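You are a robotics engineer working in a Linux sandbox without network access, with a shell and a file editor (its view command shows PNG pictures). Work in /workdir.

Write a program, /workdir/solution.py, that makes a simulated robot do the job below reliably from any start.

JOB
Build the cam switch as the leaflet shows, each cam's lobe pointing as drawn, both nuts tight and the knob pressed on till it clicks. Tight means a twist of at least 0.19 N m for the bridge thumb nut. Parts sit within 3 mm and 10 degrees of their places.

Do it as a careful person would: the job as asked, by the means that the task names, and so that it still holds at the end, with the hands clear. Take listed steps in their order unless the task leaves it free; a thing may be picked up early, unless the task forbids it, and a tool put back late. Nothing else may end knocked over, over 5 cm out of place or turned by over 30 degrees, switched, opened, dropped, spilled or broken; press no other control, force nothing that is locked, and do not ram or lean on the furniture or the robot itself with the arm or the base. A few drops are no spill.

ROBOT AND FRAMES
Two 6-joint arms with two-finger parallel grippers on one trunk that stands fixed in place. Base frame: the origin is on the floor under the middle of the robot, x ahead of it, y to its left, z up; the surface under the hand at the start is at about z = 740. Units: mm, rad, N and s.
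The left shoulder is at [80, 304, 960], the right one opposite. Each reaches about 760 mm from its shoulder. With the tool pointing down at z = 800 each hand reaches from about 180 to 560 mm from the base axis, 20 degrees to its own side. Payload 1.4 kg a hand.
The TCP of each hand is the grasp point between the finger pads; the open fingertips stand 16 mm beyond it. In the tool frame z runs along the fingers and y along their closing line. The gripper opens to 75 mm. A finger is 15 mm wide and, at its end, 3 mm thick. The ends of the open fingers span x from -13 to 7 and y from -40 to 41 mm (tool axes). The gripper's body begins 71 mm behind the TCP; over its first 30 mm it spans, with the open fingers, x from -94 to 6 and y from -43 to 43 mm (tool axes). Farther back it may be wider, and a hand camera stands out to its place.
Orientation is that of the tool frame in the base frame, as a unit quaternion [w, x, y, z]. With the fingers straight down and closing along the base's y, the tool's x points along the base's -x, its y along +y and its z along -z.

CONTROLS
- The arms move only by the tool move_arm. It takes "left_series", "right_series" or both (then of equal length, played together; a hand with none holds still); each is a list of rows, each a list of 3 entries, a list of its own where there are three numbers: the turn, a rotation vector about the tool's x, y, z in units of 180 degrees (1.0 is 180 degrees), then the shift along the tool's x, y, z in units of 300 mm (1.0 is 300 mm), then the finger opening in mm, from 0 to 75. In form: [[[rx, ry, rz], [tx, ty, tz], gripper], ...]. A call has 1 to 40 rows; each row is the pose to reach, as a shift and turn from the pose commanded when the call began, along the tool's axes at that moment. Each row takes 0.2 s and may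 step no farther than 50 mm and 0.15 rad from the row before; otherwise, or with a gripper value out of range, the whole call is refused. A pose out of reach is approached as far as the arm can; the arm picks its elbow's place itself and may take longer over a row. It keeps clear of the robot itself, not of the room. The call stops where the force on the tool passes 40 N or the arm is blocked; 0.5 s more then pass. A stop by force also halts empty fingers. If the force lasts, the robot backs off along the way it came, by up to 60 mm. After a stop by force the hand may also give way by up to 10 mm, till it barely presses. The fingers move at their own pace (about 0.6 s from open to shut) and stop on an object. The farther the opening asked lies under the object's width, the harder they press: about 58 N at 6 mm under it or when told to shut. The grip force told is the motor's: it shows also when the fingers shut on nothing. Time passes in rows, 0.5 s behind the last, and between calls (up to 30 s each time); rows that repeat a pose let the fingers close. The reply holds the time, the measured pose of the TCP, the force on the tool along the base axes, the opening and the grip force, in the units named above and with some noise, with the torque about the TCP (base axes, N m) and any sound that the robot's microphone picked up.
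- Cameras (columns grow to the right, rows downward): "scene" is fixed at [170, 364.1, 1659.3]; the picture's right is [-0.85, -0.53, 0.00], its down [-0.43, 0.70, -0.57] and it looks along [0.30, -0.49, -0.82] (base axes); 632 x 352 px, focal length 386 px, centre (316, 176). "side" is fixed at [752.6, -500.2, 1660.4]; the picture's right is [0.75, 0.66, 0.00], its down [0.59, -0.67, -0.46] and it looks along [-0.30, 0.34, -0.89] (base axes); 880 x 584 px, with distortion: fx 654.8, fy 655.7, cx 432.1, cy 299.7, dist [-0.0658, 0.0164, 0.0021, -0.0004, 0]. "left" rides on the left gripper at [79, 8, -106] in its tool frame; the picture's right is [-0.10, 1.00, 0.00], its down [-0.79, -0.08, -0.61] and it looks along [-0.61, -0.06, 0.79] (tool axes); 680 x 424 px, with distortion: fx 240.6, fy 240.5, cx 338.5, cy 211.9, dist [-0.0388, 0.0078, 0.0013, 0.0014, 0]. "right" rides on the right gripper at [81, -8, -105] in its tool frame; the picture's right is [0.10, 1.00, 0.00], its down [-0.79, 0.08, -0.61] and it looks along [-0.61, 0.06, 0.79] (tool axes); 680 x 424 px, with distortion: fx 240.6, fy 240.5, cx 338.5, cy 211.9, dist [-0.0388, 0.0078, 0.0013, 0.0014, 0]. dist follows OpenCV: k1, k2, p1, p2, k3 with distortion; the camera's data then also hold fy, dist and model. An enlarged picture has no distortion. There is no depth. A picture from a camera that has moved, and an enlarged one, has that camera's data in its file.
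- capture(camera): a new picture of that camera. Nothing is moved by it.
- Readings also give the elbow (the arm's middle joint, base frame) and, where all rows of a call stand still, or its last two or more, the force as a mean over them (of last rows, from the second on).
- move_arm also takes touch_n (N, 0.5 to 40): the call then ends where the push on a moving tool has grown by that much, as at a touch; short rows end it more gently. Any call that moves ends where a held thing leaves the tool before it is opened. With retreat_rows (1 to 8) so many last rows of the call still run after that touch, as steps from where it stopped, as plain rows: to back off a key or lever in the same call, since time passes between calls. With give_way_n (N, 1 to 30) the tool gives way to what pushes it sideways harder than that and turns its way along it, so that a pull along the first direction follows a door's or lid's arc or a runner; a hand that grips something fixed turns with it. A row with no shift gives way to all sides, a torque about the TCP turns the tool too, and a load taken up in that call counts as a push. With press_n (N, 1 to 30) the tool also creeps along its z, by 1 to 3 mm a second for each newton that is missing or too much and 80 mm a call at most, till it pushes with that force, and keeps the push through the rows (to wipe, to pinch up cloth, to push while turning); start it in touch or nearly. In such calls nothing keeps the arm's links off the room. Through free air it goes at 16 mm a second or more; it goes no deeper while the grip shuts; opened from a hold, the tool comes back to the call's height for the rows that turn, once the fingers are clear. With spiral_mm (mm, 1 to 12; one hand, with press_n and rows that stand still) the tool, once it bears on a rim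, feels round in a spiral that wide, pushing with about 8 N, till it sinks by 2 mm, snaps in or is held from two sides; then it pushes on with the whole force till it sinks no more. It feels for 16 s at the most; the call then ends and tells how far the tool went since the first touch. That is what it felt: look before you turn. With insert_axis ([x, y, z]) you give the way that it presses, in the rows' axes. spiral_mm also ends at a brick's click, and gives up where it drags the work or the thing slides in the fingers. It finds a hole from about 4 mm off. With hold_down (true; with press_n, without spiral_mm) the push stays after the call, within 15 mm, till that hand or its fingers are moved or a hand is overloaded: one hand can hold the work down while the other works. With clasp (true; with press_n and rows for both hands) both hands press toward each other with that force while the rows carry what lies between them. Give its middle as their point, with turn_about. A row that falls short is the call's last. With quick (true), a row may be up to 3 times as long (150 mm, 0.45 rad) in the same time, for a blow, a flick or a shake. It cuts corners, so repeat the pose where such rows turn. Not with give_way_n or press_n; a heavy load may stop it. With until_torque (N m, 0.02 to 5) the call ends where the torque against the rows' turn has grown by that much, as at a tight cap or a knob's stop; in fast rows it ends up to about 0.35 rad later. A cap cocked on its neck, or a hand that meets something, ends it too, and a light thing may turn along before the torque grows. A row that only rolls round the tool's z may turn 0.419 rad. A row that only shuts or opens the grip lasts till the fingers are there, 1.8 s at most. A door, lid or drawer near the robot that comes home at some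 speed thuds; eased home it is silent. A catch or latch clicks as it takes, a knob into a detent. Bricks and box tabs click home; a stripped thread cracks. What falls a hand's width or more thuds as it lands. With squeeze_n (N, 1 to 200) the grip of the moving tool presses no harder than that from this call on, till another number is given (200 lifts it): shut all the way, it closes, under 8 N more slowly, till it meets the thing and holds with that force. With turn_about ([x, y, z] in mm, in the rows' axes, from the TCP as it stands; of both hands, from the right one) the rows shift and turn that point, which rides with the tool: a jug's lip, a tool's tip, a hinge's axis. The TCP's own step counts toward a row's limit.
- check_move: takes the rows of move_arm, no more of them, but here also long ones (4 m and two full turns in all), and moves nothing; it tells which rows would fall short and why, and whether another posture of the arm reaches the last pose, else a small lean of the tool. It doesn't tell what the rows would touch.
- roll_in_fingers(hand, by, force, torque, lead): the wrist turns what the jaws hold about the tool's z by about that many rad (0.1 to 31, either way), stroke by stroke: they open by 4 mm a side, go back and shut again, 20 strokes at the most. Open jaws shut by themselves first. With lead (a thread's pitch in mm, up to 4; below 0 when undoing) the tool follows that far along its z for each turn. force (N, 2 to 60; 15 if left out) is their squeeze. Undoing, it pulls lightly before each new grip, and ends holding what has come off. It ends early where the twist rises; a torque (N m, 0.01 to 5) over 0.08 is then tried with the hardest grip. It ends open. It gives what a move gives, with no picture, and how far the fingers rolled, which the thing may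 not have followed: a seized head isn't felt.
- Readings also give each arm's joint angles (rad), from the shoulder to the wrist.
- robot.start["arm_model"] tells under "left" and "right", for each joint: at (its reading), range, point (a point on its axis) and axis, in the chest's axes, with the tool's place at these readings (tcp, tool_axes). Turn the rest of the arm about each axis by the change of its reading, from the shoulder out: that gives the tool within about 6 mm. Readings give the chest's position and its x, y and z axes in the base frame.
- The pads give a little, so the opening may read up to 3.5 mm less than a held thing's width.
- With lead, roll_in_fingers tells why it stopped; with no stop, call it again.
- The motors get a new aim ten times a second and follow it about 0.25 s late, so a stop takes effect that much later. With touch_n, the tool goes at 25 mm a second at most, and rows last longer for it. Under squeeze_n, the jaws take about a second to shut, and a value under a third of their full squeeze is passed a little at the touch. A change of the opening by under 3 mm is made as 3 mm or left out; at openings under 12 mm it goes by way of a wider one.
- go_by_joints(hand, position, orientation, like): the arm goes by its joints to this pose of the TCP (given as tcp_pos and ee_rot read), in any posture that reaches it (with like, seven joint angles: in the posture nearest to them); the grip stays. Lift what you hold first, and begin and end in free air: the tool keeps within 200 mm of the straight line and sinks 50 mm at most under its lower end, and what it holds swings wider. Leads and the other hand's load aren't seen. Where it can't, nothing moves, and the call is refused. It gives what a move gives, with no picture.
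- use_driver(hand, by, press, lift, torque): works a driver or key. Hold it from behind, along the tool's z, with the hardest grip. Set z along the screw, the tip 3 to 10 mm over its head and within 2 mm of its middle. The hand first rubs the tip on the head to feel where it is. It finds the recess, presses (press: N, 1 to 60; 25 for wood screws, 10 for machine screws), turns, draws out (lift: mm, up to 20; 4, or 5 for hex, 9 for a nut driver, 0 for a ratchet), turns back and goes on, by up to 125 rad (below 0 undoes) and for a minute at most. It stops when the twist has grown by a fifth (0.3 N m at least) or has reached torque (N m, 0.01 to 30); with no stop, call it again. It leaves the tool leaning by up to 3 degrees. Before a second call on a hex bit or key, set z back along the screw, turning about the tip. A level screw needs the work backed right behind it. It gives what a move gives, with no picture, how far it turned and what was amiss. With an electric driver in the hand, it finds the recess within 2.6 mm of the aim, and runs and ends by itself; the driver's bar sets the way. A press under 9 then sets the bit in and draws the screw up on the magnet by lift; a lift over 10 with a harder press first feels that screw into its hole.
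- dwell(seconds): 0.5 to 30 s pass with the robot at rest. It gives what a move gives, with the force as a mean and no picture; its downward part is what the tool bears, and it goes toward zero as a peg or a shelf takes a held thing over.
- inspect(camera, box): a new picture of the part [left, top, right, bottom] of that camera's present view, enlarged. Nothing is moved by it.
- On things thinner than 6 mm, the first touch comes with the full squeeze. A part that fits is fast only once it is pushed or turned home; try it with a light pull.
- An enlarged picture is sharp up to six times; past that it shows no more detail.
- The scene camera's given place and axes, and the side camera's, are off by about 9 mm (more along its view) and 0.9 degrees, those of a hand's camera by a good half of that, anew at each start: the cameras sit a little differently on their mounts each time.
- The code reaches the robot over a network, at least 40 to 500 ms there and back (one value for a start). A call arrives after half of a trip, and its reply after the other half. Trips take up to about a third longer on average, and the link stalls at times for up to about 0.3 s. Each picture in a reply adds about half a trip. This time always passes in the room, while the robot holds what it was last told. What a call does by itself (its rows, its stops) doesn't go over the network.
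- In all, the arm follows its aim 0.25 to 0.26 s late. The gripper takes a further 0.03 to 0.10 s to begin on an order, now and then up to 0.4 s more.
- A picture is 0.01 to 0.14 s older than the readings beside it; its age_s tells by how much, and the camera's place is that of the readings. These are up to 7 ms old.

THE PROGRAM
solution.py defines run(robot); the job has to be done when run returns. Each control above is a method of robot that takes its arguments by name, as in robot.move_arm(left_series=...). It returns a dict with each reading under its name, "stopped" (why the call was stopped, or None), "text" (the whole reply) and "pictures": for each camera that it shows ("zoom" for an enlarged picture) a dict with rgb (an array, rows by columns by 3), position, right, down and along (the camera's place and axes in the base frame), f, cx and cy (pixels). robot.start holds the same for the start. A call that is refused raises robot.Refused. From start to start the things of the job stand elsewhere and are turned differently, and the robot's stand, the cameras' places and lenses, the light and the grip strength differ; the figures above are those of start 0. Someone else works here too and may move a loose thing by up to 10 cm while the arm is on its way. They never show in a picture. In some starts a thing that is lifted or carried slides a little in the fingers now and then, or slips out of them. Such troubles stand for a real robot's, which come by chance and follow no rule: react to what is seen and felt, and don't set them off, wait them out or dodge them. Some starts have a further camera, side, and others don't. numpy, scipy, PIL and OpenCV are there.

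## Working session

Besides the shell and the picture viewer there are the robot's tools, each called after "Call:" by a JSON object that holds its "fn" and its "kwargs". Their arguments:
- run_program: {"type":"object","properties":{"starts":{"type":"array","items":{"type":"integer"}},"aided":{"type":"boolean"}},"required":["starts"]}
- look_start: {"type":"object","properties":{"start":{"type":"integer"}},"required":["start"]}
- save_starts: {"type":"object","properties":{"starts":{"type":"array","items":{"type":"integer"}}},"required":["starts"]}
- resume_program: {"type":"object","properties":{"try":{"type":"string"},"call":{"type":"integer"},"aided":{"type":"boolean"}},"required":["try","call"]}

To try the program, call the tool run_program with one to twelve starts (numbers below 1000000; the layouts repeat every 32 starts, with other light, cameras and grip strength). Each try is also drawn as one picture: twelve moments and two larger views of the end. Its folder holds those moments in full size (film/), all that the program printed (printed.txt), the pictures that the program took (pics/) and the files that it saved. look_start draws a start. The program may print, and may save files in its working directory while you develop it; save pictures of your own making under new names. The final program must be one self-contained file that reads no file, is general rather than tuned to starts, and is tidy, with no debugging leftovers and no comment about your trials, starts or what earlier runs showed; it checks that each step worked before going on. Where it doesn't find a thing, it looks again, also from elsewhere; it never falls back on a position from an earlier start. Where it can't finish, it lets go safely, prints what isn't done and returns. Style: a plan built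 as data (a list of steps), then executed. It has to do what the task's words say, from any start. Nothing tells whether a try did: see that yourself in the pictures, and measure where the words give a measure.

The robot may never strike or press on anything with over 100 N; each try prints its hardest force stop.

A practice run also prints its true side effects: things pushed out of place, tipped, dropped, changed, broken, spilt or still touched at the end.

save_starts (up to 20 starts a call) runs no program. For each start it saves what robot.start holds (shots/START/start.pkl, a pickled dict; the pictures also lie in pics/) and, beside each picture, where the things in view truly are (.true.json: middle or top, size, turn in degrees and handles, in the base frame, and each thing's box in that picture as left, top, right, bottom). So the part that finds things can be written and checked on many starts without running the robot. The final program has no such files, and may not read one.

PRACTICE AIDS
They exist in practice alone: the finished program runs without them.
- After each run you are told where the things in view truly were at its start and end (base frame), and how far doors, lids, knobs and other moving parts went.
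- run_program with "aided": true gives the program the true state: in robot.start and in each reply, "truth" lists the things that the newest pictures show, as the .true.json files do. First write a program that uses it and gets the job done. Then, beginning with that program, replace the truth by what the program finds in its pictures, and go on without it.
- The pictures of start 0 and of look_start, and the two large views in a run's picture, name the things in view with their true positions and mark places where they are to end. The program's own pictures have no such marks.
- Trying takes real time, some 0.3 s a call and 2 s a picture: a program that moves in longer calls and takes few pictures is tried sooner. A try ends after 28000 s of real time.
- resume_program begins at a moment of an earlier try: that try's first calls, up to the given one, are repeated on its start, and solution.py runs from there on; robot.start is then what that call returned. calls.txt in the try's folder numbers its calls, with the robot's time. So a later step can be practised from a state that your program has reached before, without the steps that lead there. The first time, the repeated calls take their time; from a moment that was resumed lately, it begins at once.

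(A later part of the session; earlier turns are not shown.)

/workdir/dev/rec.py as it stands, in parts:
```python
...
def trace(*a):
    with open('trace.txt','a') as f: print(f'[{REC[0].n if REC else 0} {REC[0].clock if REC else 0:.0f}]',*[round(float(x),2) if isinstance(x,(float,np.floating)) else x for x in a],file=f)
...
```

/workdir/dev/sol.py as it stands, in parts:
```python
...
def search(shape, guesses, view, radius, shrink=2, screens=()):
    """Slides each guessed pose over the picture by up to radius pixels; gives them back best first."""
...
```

View /workdir/v/m.png

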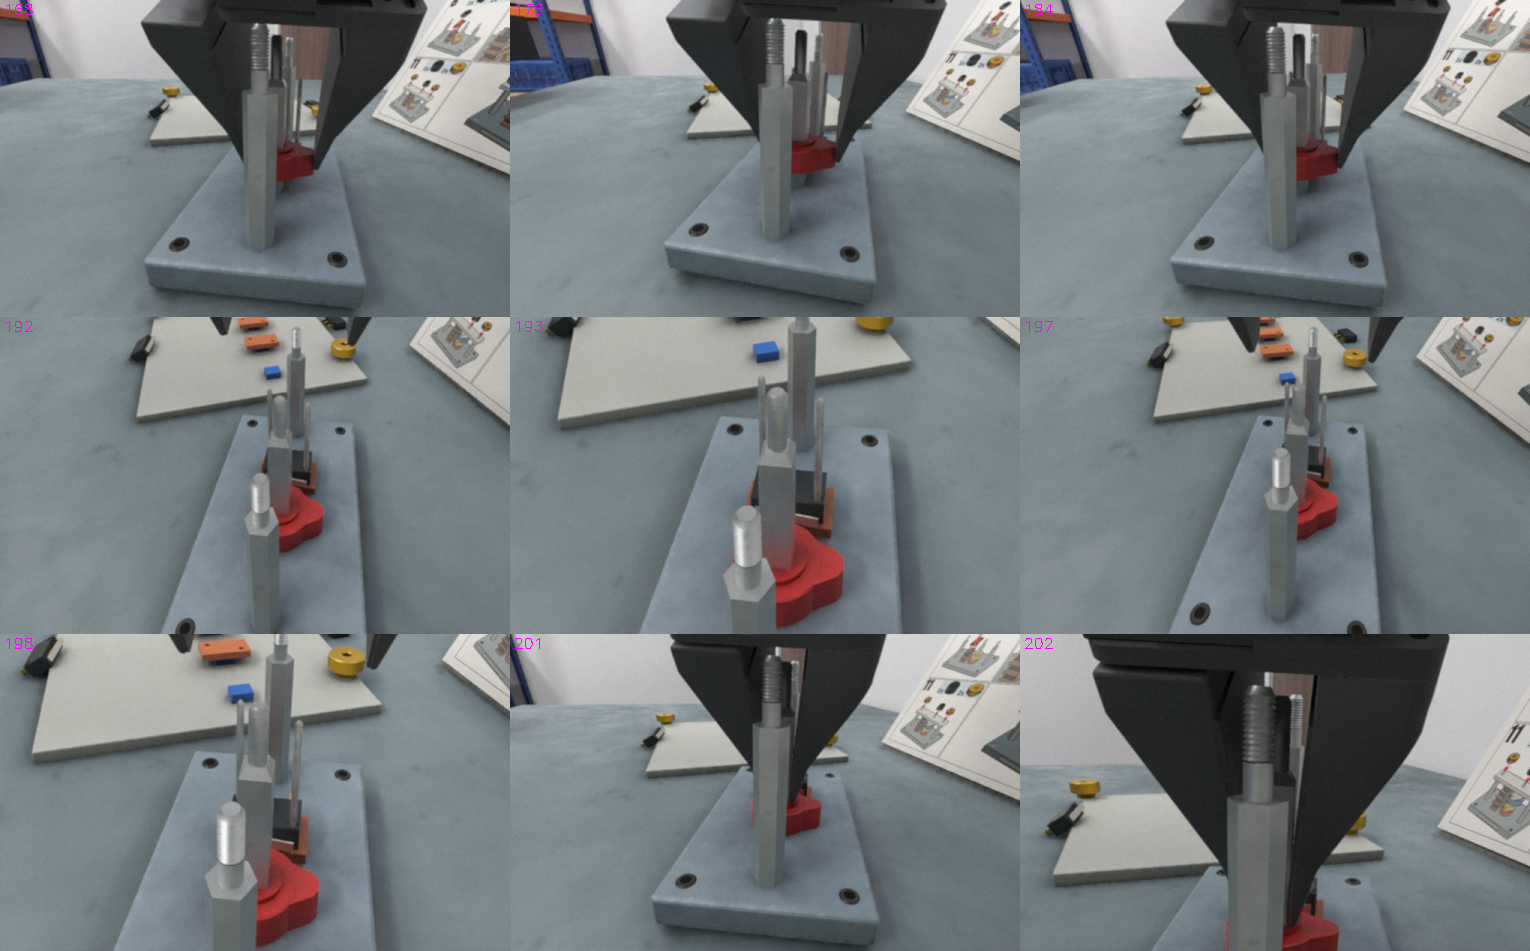

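```bash
cd /workdir && cat src/27_kinds.py src/40_hand.py
```

```text
# ---------------------------------------------------------------- the kinds of parts

PAD = np.array([1.5, 0, 10.5])  # the middle of the pads' ends in the tool frame
ROLLS = np.arange(0, 360, 6)
ALONG_X, ALONG_Y, ALONG_Z = rz(90), rz(0), rx(90)  # frames whose y is a closing line
ROUND = rz(np.arange(0, 360, 15))


@dataclass(frozen=True, eq=False)
class Kind:
    name: str
    shape: Shape
    tone: tuple  # brightness, red against blue and green against both, as logarithms relative to the table's
    tolerance: tuple
    area: float  # as seen from above
    jaws: list  # (middle, closing line, width, half the height of the gripped faces, cost)
    spins: np.ndarray  # poses in its own frame that look and serve alike
    faces: list  # (turn, degrees by which it may be off and still drop onto that face)
    swings: bool = False  # whether jaws that meet it askew swing it round into the first ones at that middle

    @cached_property
    def middle(self):
        return (self.shape.corners.min(0) + self.shape.corners.max(0)) / 2

    @property
    def round(self):
        return len(self.spins) > 2

    @cached_property
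    def radius(self):
        return norm(self.shape.corners - self.middle, axis=1).max()

    @property
    def long(self):
        return self.radius > 40

    @property
    def reach(self):
        """How far out the holes lie that its heading has to bring over their posts."""
        return 0 if self.round else 0.6 * self.radius

    @cached_property
    def grips(self):
        """Tool poses in the part's frame, by jaw, side and roll."""
        return np.array([pose(middle) @ pose(R=line @ side @ ry(ROLLS)) @ pose(-PAD)
                         for middle, line, *_ in self.jaws for side in rz([0, 180])])

    @cached_property
    def jaw_data(self):
        """Width, half height and cost, in step with the grips."""
        return np.repeat([jaw[2:] for jaw in self.jaws], 2, axis=0).T[..., None]

    @cached_property
    def held_as(self):
        """For each row of the grips, the row that it has become once the fingers are shut."""
        middles = [jaw[0] for jaw in self.jaws]
        jaws = [middles.index(middle) for middle in middles] if self.swings else range(len(middles))
        return np.array([2 * jaw + side for jaw in jaws for side in (0, 1)])

    def swung(self, grip):
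        """The grip once the part has swung round in the closing fingers."""
        skew = wrapped(2 * heading(grip[:3, 1]) - 180) / 2 if self.swings else 0
        return about(at(grip, PAD), rz(-skew)) @ grip

    def like(self, T, other):
        """The pose T; that of a round part is spun to match the other."""
        M = inv(T) @ other
        return T @ pose(R=spin(2, np.arctan2(M[1, 0] - M[0, 1], M[0, 0] + M[1, 1]))) if self.round else T

    def facing(self, view, T):
        """How squarely it shows its flat side, from 0 to 1."""
        return 1 if self.round else abs(unit(T[:3, 3] - view.camera[:3, 3]) @ T[:3, 2])

    def slid(self, view, tool, grip):
        """The poses into which it may have slid from a grip and in which it can be made out."""
        if self.long:
            poses = tool @ about(PAD, ry(range(-40, 41, 4))) @ inv(grip)
            poses = [T @ pose([along, 0, 0]) for T in poses for along in range(-20, 21, 4)]
        else:
            poses = [tool @ about(PAD, ry(a) @ rz(b)) @ inv(grip)
                     for a in range(-40, 41, 10) for b in range(-24, 25, 12)]
        return [T for T in poses if self.facing(view, T) > (0.05 if self.long else 0.25)]

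    def fit(self, view, guess, *details):
        """Fits it to a picture. Seen edge on, it has few edges and these fit anywhere, so they count less."""
        T, score = fit([(self.shape, view)], guess, *details)
        return T, score * min(1, 0.55 + 1.5 * self.facing(view, T))

    def lowest(self, T):
        return at(T, self.shape.corners)[:, 2].min()

    def foot(self, T):
        return np.r_[at(T, self.middle)[:2], self.lowest(T)]

    def lying(self, place, R):
        """The pose in which it is turned by R and stands on a place."""
        T = pose(place - R @ self.middle, R)
        return shifted(T, UP * (place[2] - self.lowest(T)))


def cam_kind(colour, tone, tolerance=(0.25, 0.3, 0.12)):
    jaws = [((3.6, 0, 6), ALONG_X, 37.2, 6, 0)]
    jaws += [((0, 0, 6), rz(skew), 30, 6, abs(skew) / 200) for skew in (0, -25, 25)]
    faces = [(rx(0), 24), (rx(180), 12)] + [(ry(90) @ rz(flank), 12) for flank in (-56, 56)]
    return Kind(f"{colour} cam", cam_shape(), tone, tolerance, 900, jaws, pose(R=rz([0])), faces)


DARK = (-0.65, 0.04, -0.03), (0.22, 0.12, 0.06)
TIPPED = [(rx(0), 24), (ry(90), 12), (ry(-90), 12), (rx(180), 24)]
BARRIER = Kind("barrier", barrier_shape(), (0.1, 0.8, -0.12), (0.25, 0.25, 0.08), 720,
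               [((0, 0, 2.5), ALONG_Y, 34, 2.5, 0), ((0, 0, 2.5), ALONG_X, 20, 2.5, 0.1)], pose(R=rz([0, 180])),
               [(rx(0), 24), (rx(180), 24), (ry(90), 6)])
SWITCH = Kind("switch", switch_shape(), *DARK, 600,
              [((0, 0, 5), ALONG_Y, 27.7, 5, 0), ((-2.5, 0, 5), ALONG_X, 25, 3, 4)]
              + [((0, 0, 5), rz(skew), 32, 5, 2.5) for skew in (-25, 25)],
              pose(R=rz([0])), [(rx(0), 24), (rx(180), 24), (ry(-90), 6), (ry(90), 0), (rx(90), 0), (rx(-90), 0)])
RED_CAM = cam_kind("red", (-0.23, 1.0, -0.48))
YELLOW_CAM = cam_kind("yellow", (0, 1.32, 0.44))
BLUE_CAM = cam_kind("blue", (-0.21, -0.94, -0.12))
WHITE_CAM = cam_kind("white", (0.52, 0.09, -0.01), (0.08, 0.06, 0.04))
BRIDGE = Kind("bridge", bridge_shape(), (0.42, 0.06, -0.04), (0.16, 0.045, 0.04), 4000,
              [((x, 0, 3.85), rz(skew), width, 3.85, cost + more)
               for skew, width, more in ((0, 29.7, 0), (-32, 44, 2.5), (32, 44, 2.5), (-45, 57, 3.5), (45, 57, 3.5))
               for x, cost in ((-12, 0), (12, 0.1), (-33, 0.6), (33, 0.6))],
              pose([(0, 0, 0), (0, 0, 7.7)], rx([0, 180])), [(rx(0), 12)], swings=True)
NUT = Kind("thumb nut", nut_shape(), (0.05, 1.1, 0.3), (0.35, 0.35, 0.12), 560,
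           [((0, 0, 10), ALONG_Y, 25, 4, 0), ((0, 0, 7.4), ALONG_Z, 14.8, 5, 0.5)], pose(R=ROUND),
           TIPPED + [(ry(47), 0), (ry(-47), 0)])
KNOB = Kind("knob", knob_shape(), *DARK, 600,
            [((0, 0, 9), ALONG_Y, 24.4, 3.5, 0), ((0, 0, 8), ALONG_Z, 16, 7, 0.5)], pose(R=ROUND), TIPPED)


# How far each joint's aim has to lead it before it moves, upward and downward in its reading,
# and how much farther for each metre that the arm is stretched out.
FRICTION = np.radians([[0.5, 0.55, 0.9, 0.95, 0.95, 0.8], [-0.5, -0.5, -1.15, -1.0, -0.95, -0.85]])
FRICTION_GROWTH = np.radians([[0, 2.45, 0, 0, 0, 0], [0, -3.3, 0, 0, 0, 0]])
# A one-row pulse moves a joint by this share of its size beyond a threshold.
PULSE_GAIN = np.array([1, 1, 1, 0.5, 0.48, 0.42])
PULSE_THRESHOLD = np.radians([0, 0, 0, 1.05, 1.3, 1.15])
STIFFNESS = np.array([80, 80, 80, 10, 10, 10])  # N m for each rad that a joint is off its aim
WRIST, FINE = [3, 4, 5], [1, 3, 4, 5]
CLEAR_HEIGHT = BASE_HEIGHT + STUD_TIP + 28  # nothing that travels hangs lower


def camera_pose(picture):
    axes = np.array([picture["right"], picture["down"], picture["along"]]).T
    return pose(picture["position"], Rotation.from_matrix(axes).as_matrix())


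def row_lengths(A, B):
    """How many rows of move_arm it takes from one pose to another."""
    return max(norm(B[:3, 3] - A[:3, 3]) / 48, norm(turn_of(inv(A) @ B)) / 0.145)


class Hand:
    """One arm with its gripper and camera. Poses given to and by it are true ones, not readings."""

    def __init__(self, robot, side):
        self.robot, self.side = robot, side
        self.sign = 1 if side == "left" else -1
        self.chain = Chain(robot.start, side)
        self.errors = np.zeros(15)  # joint offsets behind the tool's turn, those behind its place, a shift
        self.friction = np.zeros((2, 6))  # what this arm has beyond the usual
        self.thresholds = np.tile(PULSE_THRESHOLD, (2, 1))  # upward and downward
        self.sounds = ""  # what has been heard during its moves
        self.take_in(robot.start)
        self.aim = self.read
        self.drift = np.inf  # the calls since the aim was last known for sure
        self.opening = 75
        self.lens = robot.start["pictures"][side]
        self.mount = self.stated_mount = inv(self.read) @ camera_pose(self.lens)
        self.looks = 0
        self.base = None  # where this hand last saw the base
        self.grip = None  # the tool's pose in the frame of the part that it holds
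        self.load = None  # that part's corners
        self.grip_seen = False

    # ---- where it is

    def take_in(self, reply):
        self.read = pose(reply[self.side + "_tcp_pos"],
                         Rotation.from_quat(np.roll(reply[self.side + "_ee_rot"], -1)).as_matrix())
        self.width = reply[self.side + "_gripper_width"]
        self.sounds += str(reply.get("heard") or "")
        self.reply = reply

    @property
    def q(self):
        return self.chain.joints(self.read)

    @property
    def tool(self):
        return self.forward(self.q)

    def forward(self, q, errors=None):
        turned, placed, shift = np.split(self.errors if errors is None else errors, [6, 12])
        return pose(self.chain.forward(q + placed)[..., :3, 3] + shift, self.chain.forward(q + turned)[..., :3, :3])

    def joints(self, T):
        read = T
        for _ in range(3):
            q = self.chain.joints(read)
            read, got = self.chain.forward(q), self.forward(q)
            read = pose(read[..., :3, 3] + T[..., :3, 3] - got[..., :3, 3], (read @ inv(got) @ T)[..., :3, :3])
        return self.chain.joints(read)

    def slack(self, T):
        return np.minimum(self.chain.slack(self.joints(T)), self.chain.slack(self.chain.joints(T)))

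    # ---- seeing

    def look(self, points):
        """An enlarged picture of the place that the points span."""
        local = at(inv(self.tool @ self.mount), points)
        flat = np.clip(local[:, :2] / np.maximum(local[:, 2:], 1), -1.6, 1.6)
        square = (flat ** 2).sum(1, keepdims=True)
        k1, k2 = self.lens["dist"][:2]
        pixels = flat * (1 + k1 * square + k2 * square ** 2) * self.lens["f"] + [self.lens["cx"], self.lens["cy"]]
        size = np.array(self.lens["rgb"].shape[1::-1])
        low, high = np.clip(pixels.min(0), 0, size), np.clip(pixels.max(0), 0, size)
        half = np.maximum((high - low) / 2, size / 12)
        middle = np.clip((low + high) / 2, half, size - half)
        box = np.r_[middle - half, middle + half].round(1).tolist()
        picture = self.robot.inspect(camera=self.side, box=box)["pictures"]["zoom"]
        self.looks += 1
        self.stated_mount = blend(self.stated_mount, inv(self.read) @ camera_pose(picture), 1 / min(self.looks, 15))
        self.read = camera_pose(picture) @ inv(self.stated_mount)
        return View(picture, self.tool @ self.mount)

    def fingers(self):
        """The gripper as a screen for fits."""
        return gripper_shape(round(self.width * 2) / 2), self.tool

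    # ---- moving

    def send(self, aims, openings=None, **options):
        """Plays joint aims as rows, filled in and split into calls as the limits ask."""
        rows, last = [], self.aim
        for q, opening in zip(aims, [self.opening] * len(aims) if openings is None else openings):
            T = self.chain.forward(q)
            count = max(1, int(np.ceil(row_lengths(last, T))))
            rows += [(blend(last, T, k / count), opening) for k in range(1, count + 1)]
            last = T
        while rows:
            batch, rows = rows[:40], rows[40:]
            steps = [(inv(self.aim) @ T, opening) for T, opening in batch]
            series = [[(turn_of(S) / np.pi).tolist(), (S[:3, 3] / 300).tolist(), float(opening)]
                      for S, opening in steps]
            self.take_in(self.robot.move_arm(**{self.side + "_series": series}, **options))
            self.aim, self.opening = batch[-1]
            self.drift += 1
            if self.reply["stopped"] or "out of reach" in self.reply["text"]:
                self.aim, self.drift = self.read, np.inf
                return False
        return True

    def ramp(self, poses, start, pace=0.8):
        """Joint aims that ease along poses from the joints at start, each leading its joint by the friction."""
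        path = [start] + list(self.joints(np.array(poses)))
        read = self.chain.forward(np.array(path))
        marks = np.cumsum([0] + [row_lengths(A, B) + 1e-6 for A, B in zip(read, read[1:])])
        strides = np.r_[0.4, 0.8, np.ones(max(0, int(np.ceil(marks[-1] / pace - 2.1)))), 0.55, 0.25, 0.1]
        stops = np.cumsum(strides) / strides.sum() * marks[-1]
        qs = np.array([np.interp(stops, marks, joint) for joint in np.transpose(path)]).T
        aims, way, held = [], np.zeros(6), start.copy()
        for q in qs:
            due = np.abs(q - held) > np.radians(0.15)
            way[due], held[due] = np.sign(q - held)[due], q[due]
            leads = FRICTION + self.friction + FRICTION_GROWTH * self.chain.stretch(q) / 1000
            aims.append(q + np.select([way > 0, way < 0], leads))
        return aims + aims[-1:] * 2 + [qs[-1]]

    def pressing(self, q, force):
        """How far the joints' aims have to lead for the pads to press down with that force."""
        heights = (self.chain.forward(q + 1e-3 * np.eye(7, 6)) @ [*PAD, 1])[:, 2]
        return force * (heights[6] - heights[:6]) / STIFFNESS

    @property
    def twist(self):
        """The lesser of two measures of the torque about the upright: the reading, and how far the wrist lags."""
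        lag = self.chain.joints(self.aim)[5] - self.q[5]
        return min(abs(self.reply[self.side + "_ft_torque"][2]), abs(STIFFNESS[5] * lag))

    def follow(self, poses, free=True, opening=None, push=0):
        """Goes along poses, changing the opening at the highest. A free move also teaches the friction."""
        aims = self.ramp(poses, self.q)
        aims[:-1] = [q + self.pressing(q, push) for q in aims[:-1]]
        heights = self.chain.forward(np.array(aims))[:, 2, 3]
        risen = np.maximum.accumulate(heights > heights.max() - 8)
        if not self.send(aims, np.where(risen, self.opening if opening is None else opening, self.opening)):
            raise Trouble(f"the {self.side} arm was stopped on its way")
        if free:
            lead, short = aims[-2] - aims[-1], np.clip(aims[-1] - self.q, -0.008, 0.008)
            self.friction = np.clip(self.friction + 0.2 * short * [lead > 0, lead < 0], -0.009, 0.009)

    @staticmethod
    def line(A, B):
        count = int(np.ceil(row_lengths(A, B) * 2)) + 1
        return [blend(A, B, k / count) for k in range(1, count + 1)]

    def glide(self, *goals, **options):
        """Goes along straight lines through the goals."""
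        self.follow([T for A, B in zip([self.tool, *goals], goals) for T in self.line(A, B)], **options)

    def carrying_height(self, tools):
        """How high tools have to be for the hand and its load to pass over all that stands on the table."""
        points = HAND_OUTLINE if self.grip is None else np.vstack([HAND_OUTLINE, at(inv(self.grip), self.load)])
        return CLEAR_HEIGHT - (tools[..., 2, :3] @ points.T).min(-1)

    def drawn_in(self, poses, slack):
        """The poses, drawn in toward the shoulder only where they would not have that much slack."""
        inward = np.array([unit(way) for way in (self.chain.foot - poses[:, :3, 3]) * [1, 1, 0]])
        poses = shifted(poses[:, None], inward[:, None] * np.arange(0, 120, 3)[:, None])
        return list(poses[np.arange(len(poses)), np.argmax(np.minimum(self.slack(poses), min(0.01, slack)), 1)])

    def climb(self, T):
        """Poses from T straight up to carrying height."""
        ups = np.arange(0, max(1, self.carrying_height(T) + 6 - T[2, 3]), 10)
        return self.drawn_in(shifted(T, np.outer(ups, UP)), self.slack(T))

    def travel(self, goal, opening=None):
        """Goes up, over everything that stands on the table and down to the goal."""
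        if self.slack(goal) < -0.05:
            raise Trouble(f"a place is out of the {self.side} arm's reach")
        if self.drift > 30:
            self.send(self.ramp(self.climb(self.tool), self.q))
            self.fix_aim()
        up, down = self.climb(self.tool), self.climb(goal)[::-1]
        ends, share = np.array([up[-1], down[0]]), np.linspace(0, 1, 20)[1:-1]
        over = self.forward(np.c_[1 - share, share] @ self.joints(ends))
        over[:, 2, 3] = np.maximum(over[:, 2, 3], self.carrying_height(over).clip(min=ends[:, 2, 3].min()))
        self.follow(up + self.drawn_in(over, self.slack(ends).min()) + down, opening=opening)

    def fix_aim(self):
        """Rows count from the robot's own aim; after a stop or many calls it is set anew, in free air."""
        here = self.read
        try:
            self.take_in(self.robot.go_by_joints(
                hand=self.side, position=here[:3, 3].tolist(), like=list(self.reply[self.side + "_joint angles"]),
                orientation=np.roll(Rotation.from_matrix(here[:3, :3]).as_quat(), 1).tolist()))
            self.aim, self.drift = here, 0
        except self.robot.Refused:
            pass

    def steps_to(self, goal, point):
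        """Shoulder and wrist steps that bring a point of the tool and its heading to the goal's.

        Also gives how far each of these steps moves the point."""
        q, here = self.q, self.tool
        moves = np.array([np.r_[at(T, point) - at(here, point), turn_of(T @ inv(here))[2]]
                          for T in [*self.forward(q + np.eye(6)[FINE] * 1e-3), goal]])
        steps, shifts = np.zeros(6), np.zeros((6, 3))
        steps[FINE] = np.linalg.solve(moves[:4].T, moves[4]) * 1e-3
        shifts[FINE] = moves[:4, :3] * steps[FINE, None] * 1e3
        return steps, shifts

    def line_up(self, goal, point, tolerance, reach=12):
        """Nudges the wrist till the shoulder alone would bring the tool to the goal.

        Reach is how far the work extends from the point. Says whether it was lined up already."""
        for count in range(3):
            steps, shifts = self.steps_to(goal, point)
            miss = norm(shifts[WRIST].sum(0)) + reach * abs(steps[5])
            trace('  lineup', count, miss, np.degrees(steps[FINE]), shifts[1, 2])
            if miss < tolerance:
                break
            steps[:3] = 0
            due = np.abs(steps) * [0, 0, 0, 250, 170, 45 + reach] > tolerance / 4
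            ways, q = due * np.array([steps > 0, steps < 0]), self.q
            size = np.minimum(np.abs(steps) / PULSE_GAIN + (ways * self.thresholds).sum(0), np.radians(4.5))
            self.send([q + due * np.sign(steps) * size, q + due * steps])
            short = np.clip(np.sign(steps) * (q + steps - self.q) / PULSE_GAIN, -0.008, 0.008)
            self.thresholds = np.clip(self.thresholds + 0.4 * ways * short, *np.radians([0.4, 2.6]))
        return count == 0

    def swung(self, T, height):
        """Where the shoulder alone takes a tool pose when it lifts the fingertips by that height."""
        q, step = self.joints(T), np.eye(6)[1] * 1e-3
        return self.forward(q + step * height / (at(self.forward(q + step), PAD) - at(T, PAD))[2])

    def sink(self, depth):
        self.follow([self.swung(self.tool, -depth)], free=False)

    def set_opening(self, opening, **options):
        self.send([self.q] * 2, [self.opening, opening], **options)

    def shut(self, squeeze=200):
        self.set_opening(0, squeeze_n=squeeze)

    def park(self):
        rest = pose([300, self.sign * 330, 960], pointing(0, 5))
        if norm(self.tool[:3, 3] - rest[:3, 3]) > 60:
            self.travel(rest)
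```

```bash
cd /workdir && cat > dev/q21.py <<'E'
import glob,re,numpy as np
H=[];stall=[]
for f in sorted(glob.glob('/workdir/runs/03[1-9]*/trace.txt')):
    L=open(f).read().splitlines(); drop=None;last=None
    for i,l in enumerate(L):
        m=re.search(r'route (\d+) (\w+) (\S+) (\S+) (\S+)',l)
        if m: drop=float(m[4]); side=m[2]
        m=re.search(r'(slide|stall) \[(.*?)\]',l)
        if m: last=float(m[2].split()[2])
        m=re.search(r'SEAT (\d+) (\S+) \[(.*?)\] \[(.*?)\]',l)
        if m and int(m[1])<13:
            p=np.array(m[3].split(),float); s=float(m[2]); H.append((int(m[1]),s,*p))
            if abs(p[2])>1.4 or s<0.55 or np.hypot(*p[:2])>2.5: print(f.split('/')[3],l[:120],'| drop',drop,'last',last,'|',L[i+1][:50])
            if last is not None and last>drop+2.6: stall.append((f.split('/')[3],int(m[1]),side,drop,last,p[2]))
            last=None
H=np.array(H); ok=np.abs(H[:,4])<3
print(len(H),H[ok,4].mean(),H[ok,4].std(),np.percentile(H[ok,4],[1,5,50,95,99]))
for s in stall: print('stalled',s)
E
python3 dev/q21.py
```

```text
031_start42 [450 620] SEAT 10 0.71 [0.61 0.1  1.47] [ 0.01 -0.39  0.35] | drop 0.28 last None | [450 620] === step 11 white cam
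031_start44 [104 148] SEAT 0 0.28 [ 1.07  4.29 44.59] [ 0.76 -0.37 -2.03] | drop 0.85 last 57.89 | [107 155]  base 0.78 [-3.27  0.51 -2.31] [ 0.05  0
031_start44 [107 155] SEAT 0 0.33 [-0.96 -1.35 35.24] [-0.05  0.68  0.61] | drop 0.85 last None | [110 160]  base 0.83 [ 0.96 -0.88  0.57] [-0.21 -0
031_start44 [110 160] SEAT 0 0.27 [-0.33  0.13 19.84] [-0.87 -0.25  0.38] | drop 0.85 last None | [113 165]  base 0.79 [-0.64  0.23 -0.52] [ 0.    0
031_start44 [113 165] SEAT 0 0.23 [-4.14 -1.37 21.44] [-0.97  1.06  1.7 ] | drop 0.85 last None | [116 168] spot barrier [554.45 281.31 753.  ] 0.82
031_start44 [153 221] SEAT 0 0.3 [-2.97  4.4  41.69] [ 0.97  0.74 -1.78] | drop 1.08 last 58.54 | [156 228]  base 0.77 [-3.06  1.46 -2.29] [ 0.01  0
031_start44 [156 228] SEAT 0 0.27 [ 2.07 -1.79 36.65] [-0.27 -0.85 -0.86] | drop 1.08 last None | [159 233]  base 0.82 [ 1.   -1.34  0.52] [-0.19 -0
031_start44 [159 233] SEAT 0 0.25 [-0.38  0.05 19.68] [-0.25  0.43  0.19] | drop 1.08 last None | [162 237]  base 0.79 [-0.27  1.69 -0.45] [0.02 0.1
031_start44 [162 237] SEAT 0 0.26 [ 0.   -0.28 19.74] [ 0.54  0.06 -0.66] | drop 1.08 last None | [165 242] spot barrier [554.37 333.31 753.  ] 0.83
031_start44 [218 308] SEAT 0 0.28 [-3.6   4.44 41.18] [ 1.1   1.08 -0.88] | drop 6.63 last 58.56 | [221 315]  base 0.77 [-2.94  1.82 -2.53] [ 0.02  0
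031_start44 [221 315] SEAT 0 0.32 [ 0.58 -0.22 34.34] [-0.32  0.56  0.19] | drop 6.63 last None | [224 320]  base 0.79 [ 0.84 -0.95  0.77] [-0.19 -0
031_start44 [224 320] SEAT 0 0.28 [ 0.04 -0.09 19.93] [ 0.27  0.14 -0.01] | drop 6.63 last None | [227 325]  base 0.79 [-0.16  1.16 -0.68] [0.06 0.1
031_start44 [227 325] SEAT 0 0.26 [ 0.1   0.09 19.93] [-0.52 -0.1  -0.44] | drop 6.63 last None | [230 329] spot barrier [554.15 385.9  753.  ] 0.83
031_start44 [283 400] SEAT 0 0.28 [ 0.14 -0.23  4.65] [0.16 0.08 0.67] | drop 0.09 last 59.2 | [286 408]  base 0.77 [-2.58  1.67 -2.46] [0.06 0.4
031_start44 [286 408] SEAT 0 0.3 [-0.17  0.14 33.28] [ 0.02 -0.48 -0.46] | drop 0.09 last None | [289 413]  base 0.8 [ 0.38 -1.48  0.53] [-0.22 -0.
031_start44 [289 413] SEAT 0 0.26 [ 0.3   0.19 19.82] [-0.42 -0.03  0.32] | drop 0.09 last None | [292 417]  base 0.78 [-0.02  1.33 -0.29] [0.09 0.1
031_start44 [292 417] SEAT 0 0.25 [-0.08  0.05 19.77] [-0.17  0.02  0.22] | drop 0.09 last None | [295 422] spot barrier [421.12 115.88 753.  ] 0.84
031_start45 [97 150] SEAT 0 0.17 [0.03 0.38 6.91] [-0.27 -0.21 -0.16] | drop 3.09 last 58.0 | [100 157]  base 0.77 [ 0.64  3.51 -1.13] [-0.03  0
031_start45 [100 157] SEAT 0 0.29 [-4.68  0.1  29.31] [-0.36  0.49  0.34] | drop 3.09 last None | [103 162]  base 0.8 [-0.45  0.03  0.4 ] [ 0.   -0.
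031_start45 [103 162] SEAT 0 0.25 [-0.54  0.28 20.65] [-0.06 -0.09  0.21] | drop 3.09 last None | [106 167]  base 0.78 [-0.2   0.16 -0.3 ] [-0.08  0
031_start45 [106 167] SEAT 0 0.19 [5.98 2.11 6.01] [ 0.9  -1.06 -1.43] | drop 3.09 last None | [109 171] spot barrier [555.09 228.61 753.  ] 0.81
031_start45 [164 243] SEAT 0 0.16 [ 0.82 -5.7   8.27] [-1.21 -0.18  0.91] | drop 6.12 last 58.26 | [167 250]  base 0.77 [ 0.34  3.32 -1.28] [-0.02  0
031_start45 [167 250] SEAT 0 0.3 [-4.67  0.34 28.97] [ 0.17  0.7  -0.39] | drop 6.12 last None | [170 256]  base 0.82 [-1.15 -1.33  0.74] [ 0.02 -0
031_start45 [170 256] SEAT 0 0.22 [-2.92 -3.97 25.83] [-1.61  0.46 -0.41] | drop 6.12 last None | [173 260]  base 0.64 [ 0.75  1.51 -0.47] [-0.03  0
031_start45 [173 260] SEAT 0 0.22 [-0.95 -2.34 57.03] [-1.19  0.2   0.01] | drop 6.12 last None | [176 264] spot barrier [556.44 334.78 753.  ] 0.88
031_start45 [267 372] SEAT 0 0.23 [-1.68  4.69 29.88] [ 0.65  0.74 -0.02] | drop 1.82 last 58.46 | [270 379]  base 0.73 [ 0.97  4.31 -0.8 ] [-0.04  0
031_start45 [270 379] SEAT 0 0.29 [-0.3   0.5  29.26] [-0.22 -0.19 -0.35] | drop 1.82 last None | [273 384]  base 0.79 [-0.73 -0.05  0.62] [ 0.04 -0
031_start45 [273 384] SEAT 0 0.24 [-0.08  0.01 21.06] [-0.22 -0.04 -1.31] | drop 1.82 last None | [276 389]  base 0.76 [-0.07 -0.41 -0.43] [-0.12  0
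031_start45 [276 389] SEAT 0 0.23 [ 5.28  2.32 16.23] [ 1.5  -1.13  1.05] | drop 1.82 last None | [279 394] spot barrier [554.91 383.96 753.  ] 0.82
031_start45 [326 463] SEAT 0 0.19 [ 0.11 -0.09 43.92] [ 0.1  -0.12 -0.3 ] | drop 2.16 last 58.09 | [329 470]  base 0.73 [ 0.31  2.94 -1.66] [-0.15  0
031_start45 [329 470] SEAT 0 0.28 [ 1.07  4.67 23.05] [ 1.41 -0.49 -0.44] | drop 2.16 last None | [332 476]  base 0.78 [-1.38 -1.56  0.61] [-0.06 -0
031_start45 [332 476] SEAT 0 0.26 [ 0.09  0.09 20.86] [-0.08 -0.37 -1.05] | drop 2.16 last None | [335 480]  base 0.73 [ 0.64  2.15 -0.65] [-0.06  0
031_start45 [335 480] SEAT 0 0.24 [ 4.47 -1.87  6.08] [-0.47 -0.56 -1.2 ] | drop 2.16 last None | [362 531] TROUBLE no barrier is found within reach
031_start47 [453 694] SEAT 8 0.57 [ 0.09 -0.1   2.12] [ 0.91 -1.66  2.19] | drop 0.0 last 0.47 | [456 698]  base 0.73 [-0.19  0.15  0.25] [-0.    0
031_start47 [464 707] SEAT 8 0.57 [ 0.16 -0.28  1.66] [ 0.56 -1.54  0.98] | drop 0.0 last None | [464 707] === step 9 barrier
031_start51 [535 775] SEAT 12 0.85 [-0.45  1.05  2.83] [0.04 0.1  0.19] | drop 0.0 last -0.47 | [538 778]  base 0.75 [-0.06 -0.26  2.76] [0.27 0.3
031_start53 [263 397] SEAT 2 0.75 [-0.12 -2.03  2.77] [-0.31  0.02 -0.5 ] | drop 7.06 last 11.56 | [266 400]  base 0.81 [-0.13  0.19  0.36] [-0.04  0
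033_start69 [548 879] SEAT 12 0.58 [-0.2  -0.61  7.32] [ 0.09 -0.45 -0.1 ] | drop 0.0 last 6.57 | [553 886]  base 0.75 [-0.55  0.13  0.11] [ 0.01 -0
033_start77 [652 944] SEAT 10 0.69 [0.26 0.31 1.58] [-0.37 -0.84  0.2 ] | drop 0.0 last 1.05 | [652 944] === step 11 white cam
038_start113 [193 304] SEAT 2 0.75 [-0.23 -1.39  2.03] [ 0.18 -0.1   1.36] | drop 6.71 last 11.79 | [198 311]  base 0.75 [-1.07  1.07 -0.19] [-0.01  0
780 0.12646586345381525 0.337408562415542 [-0.5286 -0.307   0.1     0.637   1.2186]
stalled ('031_start43', 0, 'left', 5.83, 14.32, np.float64(-0.01))
stalled ('031_start43', 1, 'left', 1.95, 5.42, np.float64(-0.02))
stalled ('031_start43', 2, 'right', 6.13, 12.62, np.float64(0.31))
stalled ('031_start44', 0, 'left', 0.85, 57.89, np.float64(44.59))
stalled ('031_start44', 0, 'left', 1.08, 58.54, np.float64(41.69))
stalled ('031_start44', 0, 'left', 6.63, 58.56, np.float64(41.18))
stalled ('031_start44', 0, 'left', 0.09, 59.2, np.float64(4.65))
stalled ('031_start45', 0, 'left', 3.09, 58.0, np.float64(6.91))
stalled ('031_start45', 0, 'left', 6.12, 58.26, np.float64(8.27))
stalled ('031_start45', 0, 'left', 1.82, 58.46, np.float64(29.88))
stalled ('031_start45', 0, 'left', 2.16, 58.09, np.float64(43.92))
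stalled ('031_start47', 2, 'right', 2.69, 7.37, np.float64(0.41))
stalled ('031_start49', 0, 'right', 0.0, 2.77, np.float64(0.06))
stalled ('031_start49', 1, 'left', 16.8, 32.35, np.float64(0.21))
stalled ('031_start49', 2, 'right', 4.96, 13.56, np.float64(-0.22))
stalled ('031_start50', 0, 'left', 6.03, 12.45, np.float64(-0.08))
stalled ('031_start50', 1, 'left', 0.31, 4.09, np.float64(-0.07))
stalled ('031_start52', 0, 'left', 4.48, 9.14, np.float64(0.21))
stalled ('031_start53', 0, 'right', 0.0, 9.24, np.float64(-0.03))
stalled ('031_start53', 2, 'right', 7.06, 11.56, np.float64(2.77))
stalled ('032_start45', 1, 'left', 0.0, 43.51, np.float64(0.11))
stalled ('033_start54', 1, 'right', 0.91, 4.18, np.float64(0.51))
stalled ('033_start54', 2, 'right', 0.0, 3.47, np.float64(0.14))
stalled ('033_start56', 0, 'left', 4.25, 8.89, np.float64(-0.4))
stalled ('033_start56', 2, 'left', 7.56, 11.01, np.float64(0.08))
stalled ('033_start57', 0, 'right', 0.0, 3.64, np.float64(-0.03))
stalled ('033_start58', 0, 'left', 4.91, 9.38, np.float64(-0.13))
stalled ('033_start69', 12, 'right', 0.0, 6.57, np.float64(7.32))
stalled ('033_start75', 0, 'left', 8.61, 12.89, np.float64(-0.05))
stalled ('033_start75', 1, 'left', 0.26, 3.37, np.float64(-0.42))
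stalled ('033_start77', 1, 'left', 17.27, 33.55, np.float64(0.71))
stalled ('033_start81', 2, 'right', 6.51, 12.04, np.float64(-0.2))
stalled ('033_start82', 0, 'left', 6.39, 12.23, np.float64(-0.04))
stalled ('033_start82', 1, 'left', 1.42, 4.28, np.float64(0.07))
stalled ('033_start84', 0, 'left', 4.35, 8.79, np.float64(-0.03))
stalled ('035_start60', 0, 'left', 8.45, 13.84, np.float64(0.09))
stalled ('035_start60', 1, 'left', 0.01, 5.32, np.float64(-0.48))
stalled ('035_start61', 0, 'left', 6.89, 12.14, np.float64(-0.09))
stalled ('035_start61', 1, 'left', 0.27, 3.94, np.float64(0.15))
stalled ('035_start62', 0, 'left', 7.05, 12.7, np.float64(0.41))
stalled ('035_start62', 1, 'right', 22.47, 35.22, np.float64(0.08))
stalled ('035_start66', 2, 'left', 1.61, 5.64, np.float64(0.06))
stalled ('035_start70', 0, 'left', 7.69, 13.78, np.float64(0.1))
stalled ('035_start70', 1, 'left', 0.0, 2.67, np.float64(-0.09))
stalled ('037_start118', 0, 'left', 6.55, 10.63, np.float64(0.41))
stalled ('037_start118', 2, 'right', 0.0, 4.3, np.float64(-0.14))
stalled ('037_start89', 0, 'right', 0.0, 5.46, np.float64(-0.04))
stalled ('037_start90', 0, 'left', 6.54, 12.01, np.float64(-0.07))
stalled ('037_start94', 0, 'left', 6.7, 11.76, np.float64(0.28))
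stalled ('037_start94', 1, 'left', 1.08, 5.79, np.float64(-0.14))
stalled ('037_start95', 0, 'right', 0.0, 5.66, np.float64(0.27))
stalled ('037_start96', 0, 'right', 0.61, 7.35, np.float64(-0.03))
stalled ('037_start98', 0, 'left', 4.64, 8.62, np.float64(-0.2))
stalled ('037_start98', 2, 'left', 1.91, 5.77, np.float64(-0.07))
stalled ('038_start100', 0, 'left', 4.65, 10.22, np.float64(0.09))
stalled ('038_start100', 1, 'left', 0.73, 5.88, np.float64(-0.27))
stalled ('038_start102', 0, 'left', 8.29, 13.29, np.float64(0.18))
stalled ('038_start102', 1, 'left', 1.22, 5.74, np.float64(-0.4))
stalled ('038_start107', 0, 'left', 10.51, 15.64, np.float64(-0.01))
stalled ('038_start107', 1, 'left', 1.2, 6.12, np.float64(0.02))
stalled ('038_start109', 1, 'left', 18.14, 27.22, np.float64(0.6))
stalled ('038_start113', 2, 'right', 6.71, 11.79, np.float64(2.03))
stalled ('038_start114', 0, 'left', 3.71, 10.6, np.float64(-0.06))
stalled ('038_start114', 1, 'left', 0.87, 4.8, np.float64(0.03))
stalled ('038_start121', 0, 'right', 0.0, 3.14, np.float64(0.2))
stalled ('038_start122', 0, 'left', 3.02, 7.49, np.float64(-0.25))
stalled ('038_start148', 0, 'left', 4.3, 7.45, np.float64(0.29))
stalled ('038_start180', 0, 'left', 6.65, 11.63, np.float64(0.06))
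```

```bash
cd /workdir && cat src/25_shapes.py src/50_calib.py; for s in 114 100; do echo == $s; grep -n "TROUBLE" runs/038_start$s/trace.txt; done
```

```text
# ---------------------------------------------------------------- shapes
# The base's frame lies in the middle of the plate's underside, x toward the shaft. Each part's
# frame lies in its underside too, z up when it is seated.

BASE_HEIGHT = TABLE + 3.5  # it stands on feet
PLATE_TOP = 11.85
STUDS = [(-56, 0), (56, 0)]
SHAFT = (13, 0)
PIN_CENTRE = (-17, 0)
PIN_OFFSETS = np.array([(-5.15, -11.1), (5.15, 11.1)])
PIN_TIP, SHOULDER, SHAFT_TIP, STUD_TIP = 73.5, 75, 94, 95
AXIS = (0, 0)


def base_shape():
    shape = Shape()
    plate = rect(142.9, 82.9)
    shape.prism(level(plate, 0), level(plate, PLATE_TOP), (0.3, 0.1, 0.1), (20, 2))
    for screw in rect(124, 64):
        shape.circle(screw, 12.55, 4, 1.5, 16)
        shape.circle(screw, 12.55, 1.9, 0.7, 10)
    for stud in STUDS:
        hexagon = ring(6.03, 6, stud, 30)
        shape.prism(level(hexagon, PLATE_TOP), level(hexagon, SHOULDER), (1, 0.6, 0.3), (2, 12))
        shape.cone(stud, SHOULDER, 2.9, STUD_TIP - 1.2, 2.9, 0.7, 6)
        shape.cone(stud, STUD_TIP - 1.2, 2.9, STUD_TIP, 2)
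        shape.circle(stud, STUD_TIP, 2, 1, 12)
        shape.circle(stud, SHOULDER, 2.9, 0.3, 8)
    square = rect(10.03, 10.03, SHAFT)
    shape.prism(level(square, PLATE_TOP), level(square, 71), (1, 0.6, 0.3), (3, 12))
    shape.prism(level(square, 71), level(rect(5.9, 5.9, SHAFT), 74.9), (0.5, 1, 0), (2, 2))
    shape.cone(SHAFT, 74.9, 2.98, SHAFT_TIP - 1.5, 2.98, 1, 6)
    shape.cone(SHAFT, SHAFT_TIP - 1.5, 2.98, SHAFT_TIP, 2)
    shape.circle(SHAFT, SHAFT_TIP, 2, 1, 12)
    for pin in PIN_CENTRE + PIN_OFFSETS:
        shape.cone(pin, PLATE_TOP, 1.35, PIN_TIP - 1.3, 1.35, 1, 14)
        shape.cone(pin, PIN_TIP - 1.3, 1.35, PIN_TIP, 0.45, 0.5, 1)
        shape.circle(pin, PIN_TIP, 0.45, 0.4, 6)
        shape.circle(pin, PLATE_TOP, 1.35, 0.3, 6)
    shape.outline([(x, -42.1, 6.2 + z) for x, z in rect(68.8, 6.2)], 0.6, 6)  # the label
    return shape


def barrier_shape():
    shape = Slab(20.1, 34.1, 5.05, 0.45)
    for hole, z in product(PIN_OFFSETS, (0.12, 4.93)):
        shape.circle(hole, z, 1.9, 1.6, 12)
    return shape


def switch_shape():
    shape = Shape()
    shape.prism(level(rect(15.8, 27.7), 0), level(rect(15.8, 27.7), 10.15), (1, 1, 0.7), (10, 4))
    for hole, z in product(PIN_OFFSETS, (0, 10.15)):
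        shape.circle(hole, z, 1.88, 0.7, 12)
    for y in (-9, 0, 9):  # terminals
        for aside, z in ((0.3, 7.4), (-0.3, 7.4), (0, 2.1)):
            shape.line((-8.3, y + aside, z), (-15, y + aside, z), 0.7, 4)
        shape.line((-15, y, 2.1), (-15, y, 7.4), 0.7, 2)
    for z in (4.1, 7.25):  # lever
        shape.line((8.65, -12, z), (11.54, 12, z), 0.5, 10)
    shape.line((11.54, 12, 4.1), (11.54, 12, 7.25), 0.5, 2)
    return shape


def cam_shape():
    shape = Shape()
    shape.cone(AXIS, 0, 15, 12.1, 15, 1, 5)
    shape.cone(AXIS, 12.1, 10.05, 14.93, 10.05, 0.5, 1)
    shape.circle(AXIS, 0, 15.01, 0.8, 32, (35, 325))
    shape.circle(AXIS, 12.1, 14.8, 1, 32, (35, 325))
    shape.circle(AXIS, 12.1, 10.05, 0.3, 16)
    shape.circle(AXIS, 14.93, 10.05, 0.7, 24)
    lobe = [(12.7, -8.35), (20.11, -4.62), (22.19, -2.07), (22.19, 2.07), (20.11, 4.62), (12.7, 8.35)]
    foot, top = level(lobe, 0), level(lobe, 12.1)
    shape.solid(foot, top)
    for k, count in enumerate((5, 2, 2, 2, 5)):
        shape.line(foot[k], foot[k + 1], 1, count)
        shape.line(top[k], top[k + 1], 1.3, count)
        shape.line(foot[k], top[k], 0.3 * (k > 0), 3)
    for z in (0, 14.93):
        shape.outline(level(rect(10.71, 10.71), z), 1.3, 6)
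    return shape


def bridge_shape():
    shape = Shape()
    shape.prism(level(rect(135.7, 29.7), 0), level(rect(135.7, 29.7), 7.7), (1, 0.5, 0.6), (18, 2))
    for hole, z in product(STUDS + [SHAFT], (0, 7.7)):
        shape.circle(hole, z, 3.6, 1.2, 12)
    return shape


def nut_shape():
    shape = Shape()
    shape.cone(AXIS, 0, 7.33, 0.55, 7.89)
    shape.cone(AXIS, 0.55, 7.89, 4.95, 7.89, 1, 3)
    shape.cone(AXIS, 4.95, 12, 5.65, 12.69)
    shape.cone(AXIS, 5.65, 12.69, 14.35, 12.69, 1, 5)
    shape.cone(AXIS, 14.35, 12.69, 15, 12)
    for z, radius, weight, count in ((0, 7.33, 0.8, 20), (0.55, 7.9, 0.6, 20), (4.95, 7.9, 1, 20), (4.95, 12, 0.8, 32),
                                     (5.65, 12.69, 0.8, 32), (14.35, 12.7, 0.6, 32), (15, 12, 0.8, 32),
                                     (0, 3.98, 1, 12), (15, 3.98, 1, 12)):
        shape.circle(AXIS, z, radius, weight, count)
    return shape


def knob_shape():
    shape = Shape()
    shape.cone(AXIS, 0, 11.55, 0.7, 12.05)
    shape.cone(AXIS, 0.7, 12.25, 12.45, 12.25, 1, 8)
    shape.cone(AXIS, 12.45, 12.05, 16, 11, 1, 2)
    for z, radius, weight, count in ((0, 11.55, 1, 32), (0.7, 12.15, 0.5, 32), (12.45, 12.15, 0.7, 32), (16, 11, 1, 32),
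                                     (0, 3.3, 1, 12)):
        shape.circle(AXIS, z, radius, weight, count)
    return shape


@cache
def gripper_shape(opening, with_camera=False):
    """Fingers and body in the tool frame; the edges are those that the hand's camera sees."""
    shape = Shape()
    sections = [(16, -5, 3), (-11.4, -31.5, 7.1), (-36, -55, 17), (-52, -94, 23), (-71, -94, 30)]  # z, back, thickness
    for side in (-1, 1):
        def on(x, depth, z):
            return x, side * (opening / 2 + depth), z
        for pair in zip(sections, sections[1:]):
            shape.solid([on(x, depth, z) for z, back, thick in pair for x in (back, 7) for depth in (0, thick)])
        shape.line(on(7, 3.04, 13.5), on(7, 7.08, -9.44), 1, 12)
        shape.line(on(7, 7.08, -11.44), on(7.42, 16.58, -35), 1, 12)
        shape.line(on(6.4, 0.5, 15.4), on(6.4, 2, 15.4), 2, 3)
        shape.line(on(3, 0.1, 14.56), on(-0.95, 0.1, 14.56), opening > 45, 6)
        shape.line(on(-4.95, 0.1, 14), on(-22, 0.1, -5), opening > 45, 12)
    shape.solid(level(rect(100, 86, (-44, 0)), -71), level(rect(100, 86, (-44, 0)), -170))
    if with_camera:
        profile = (6, -106), (72, -98), (98, -114), (90, -136), (6, -136)
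        shape.solid([(x, y, z) for x, z in profile for y in (-22, 22)])
    return shape


BASE = base_shape()


# ---------------------------------------------------------------- learning the robot's errors

BASE_MIDDLE = np.array([0, 0, 45.0])
BASE_SPAN = np.vstack([level(rect(150, 90), 0), level(rect(124, 20), 100)])


def span(middle, reach):
    """The corners of a cube."""
    return middle + reach * np.array(list(product((-1, 1), repeat=3)))


def levelled(base):
    return pose(at(base, BASE_MIDDLE) - BASE_MIDDLE, rz(heading(base[:3, 0])))


def viewing(hand, point, yaw, tilt, distance, ahead=14):
    """The tool pose that has the point in sight, so many degrees clear of the fingertips.

    The tilt is raised as far as reach asks."""
    R = pointing(yaw, tilt + np.arange(0, 50, 3))
    sight = R @ ry(ahead) @ hand.mount[:3, 2]
    poses = pose(point - distance * sight - R @ hand.mount[:3, 3], R)
    return poses[np.argmax(np.minimum(hand.slack(poses), 0.25))]


def learn_mount(hand):
    """Finds where the camera sits by looking at the fingers over the bare table."""
    for place in ([320, 280], [310, 200], [310, 370]):
        hand.travel(pose([place[0], hand.sign * place[1], 900], pointing(0, -10)))
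        sights = []
        for opening in (70, 46, 20):
            hand.set_opening(opening)
            view = hand.look(at(hand.tool, [(7, y, z) for y in (-54, 54) for z in (-40, 34)]))
            view.camera = hand.mount
            sights.append((gripper_shape(hand.width), view))
        guesses = shifted(pose(), np.outer(np.arange(-12, 13, 3), hand.mount[:3, 2]))
        fits = [fit(sights, pose(at(T, [5, 0, 10]) - [5, 0, 10]), (10, 6, 3, 3), spread=[8] * 3 + [0.4] * 3)
                for T in search(sights[0][0], guesses, sights[0][1], 40, 1)[:3]]
        T, score = max(fits, key=score_of)
        trace('mount', hand.side, T[:3, 3], np.degrees(turn_of(T)), [round(f[1], 2) for f in fits])
        if score > 0.45:
            hand.mount = inv(T) @ hand.mount
            return
    raise Trouble(f"the {hand.side} camera does not show its fingers clearly")


def find_base(hand, shape):
    """Tries every turn and place of the base in a wide picture. Gives the picture and the pose."""
    for y, yaw in ((0, -25), (120, -5), (-120, -40), (0, 0)):
        middle = np.array([510, hand.sign * y, BASE_HEIGHT])
        hand.travel(viewing(hand, middle + 30 * UP, hand.sign * yaw, 12, 400, 18))
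        view = hand.look(middle + np.vstack([level(rect(230, 560), z) for z in (0, 100)]))
        guesses = [pose(middle + [0, aside, 0], R) for aside in range(-180, 181, 90) for R in rz(np.arange(0, 360, 8))]
        T, score = best_of(shape, guesses, view, 70, 1, [hand.fingers()], 10)
        view = hand.look(at(T, BASE_SPAN * 1.3))
        guesses = [shifted(T @ pose(R=R), T[:3, 2] * z) for R in rz([-5, 0, 5, 175, 180, 185]) for z in (-15, 0, 15)]
        T, score = best_of(shape, guesses, view, 50, 2, [hand.fingers()], 12)
        trace('find base', hand.side, T[:3, 3], heading(T[:3, 0]), score)
        if score > 0.55:
            return view, T
    raise Trouble(f"the {hand.side} camera does not find the base")


def calibrate(hands):
    """Looks at the base from several sides with each hand and learns how far the readings are off."""
    sightings = []
    for hand in hands:
        learn_mount(hand)
        view, base = find_base(hand, BASE)
        sightings.append((hand, hand.q, inv(view.camera) @ base))
        learn_errors(hands, sightings, base)
        outward = heading(hand.base[:3, 3] - hand.chain.foot)
        for yaw, tilt, distance in ((-35, 10, 290), (0, 25, 270), (35, 10, 290), (0, 0, 270)):
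            stand = viewing(hand, at(hand.base, BASE_MIDDLE), outward + yaw, tilt, distance)
            if hand.slack(stand) > 0.05:
                hand.travel(stand)
                view = hand.look(at(hand.base, BASE_SPAN * 1.15))
                base, score = track(BASE, [view], hand.base, 20, [hand.fingers()])
                trace('base view', score)
                if score > 0.4:
                    sightings.append((hand, hand.q, inv(view.camera) @ base))
                    learn_errors(hands, sightings, hand.base)
        hand.park()


def learn_errors(hands, sightings, base):
    """Fits the arms' errors and the base's place to sightings of (hand, joints, base in the camera's frame)."""
    def base_at(x):
        return pose([x[0], x[1], BASE_HEIGHT], rz(x[2]))

    def misses(x):
        errors = dict(zip(hands, x[3:].reshape(-1, 15) * scale))
        out = [x[3:]]
        for hand, q, seen in sightings:
            M = inv(base_at(x)) @ hand.forward(q, errors[hand]) @ hand.mount @ seen
            out += [at(M, BASE_MIDDLE) - BASE_MIDDLE, np.degrees(turn_of(M)) / 0.25]
        return np.concatenate(out)

    scale = np.r_[np.radians([0.7, 0.01, 0.01, 3, 3, 4] + [0.7] * 6), 8, 8, 8]
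    start = np.r_[base[:2, 3], heading(base[:, 0]), np.concatenate([hand.errors / scale for hand in hands])]
    best = least_squares(misses, start, loss="soft_l1", f_scale=2)
    for hand, errors in zip(hands, best.x[3:].reshape(-1, 15)):
        hand.errors, hand.base = errors * scale, base_at(best.x)
    trace('errors', np.abs(best.fun[30:]).reshape(-1, 6).max(1), best.x[:3])


== 114
147:[140 156] TROUBLE the barrier does not go over its posts
260:[235 234] TROUBLE the barrier does not go over its posts
338:[319 357] TROUBLE the switch cannot be made out in the hand
738:[739 963] TROUBLE the switch is no longer where it was seen
1090:[1280 2124] TROUBLE the knob has slid in the fingers
== 100
147:[147 218] TROUBLE the barrier does not go over its posts
247:[232 319] TROUBLE the barrier does not go over its posts
445:[444 697] TROUBLE the switch is no longer where it was seen
```

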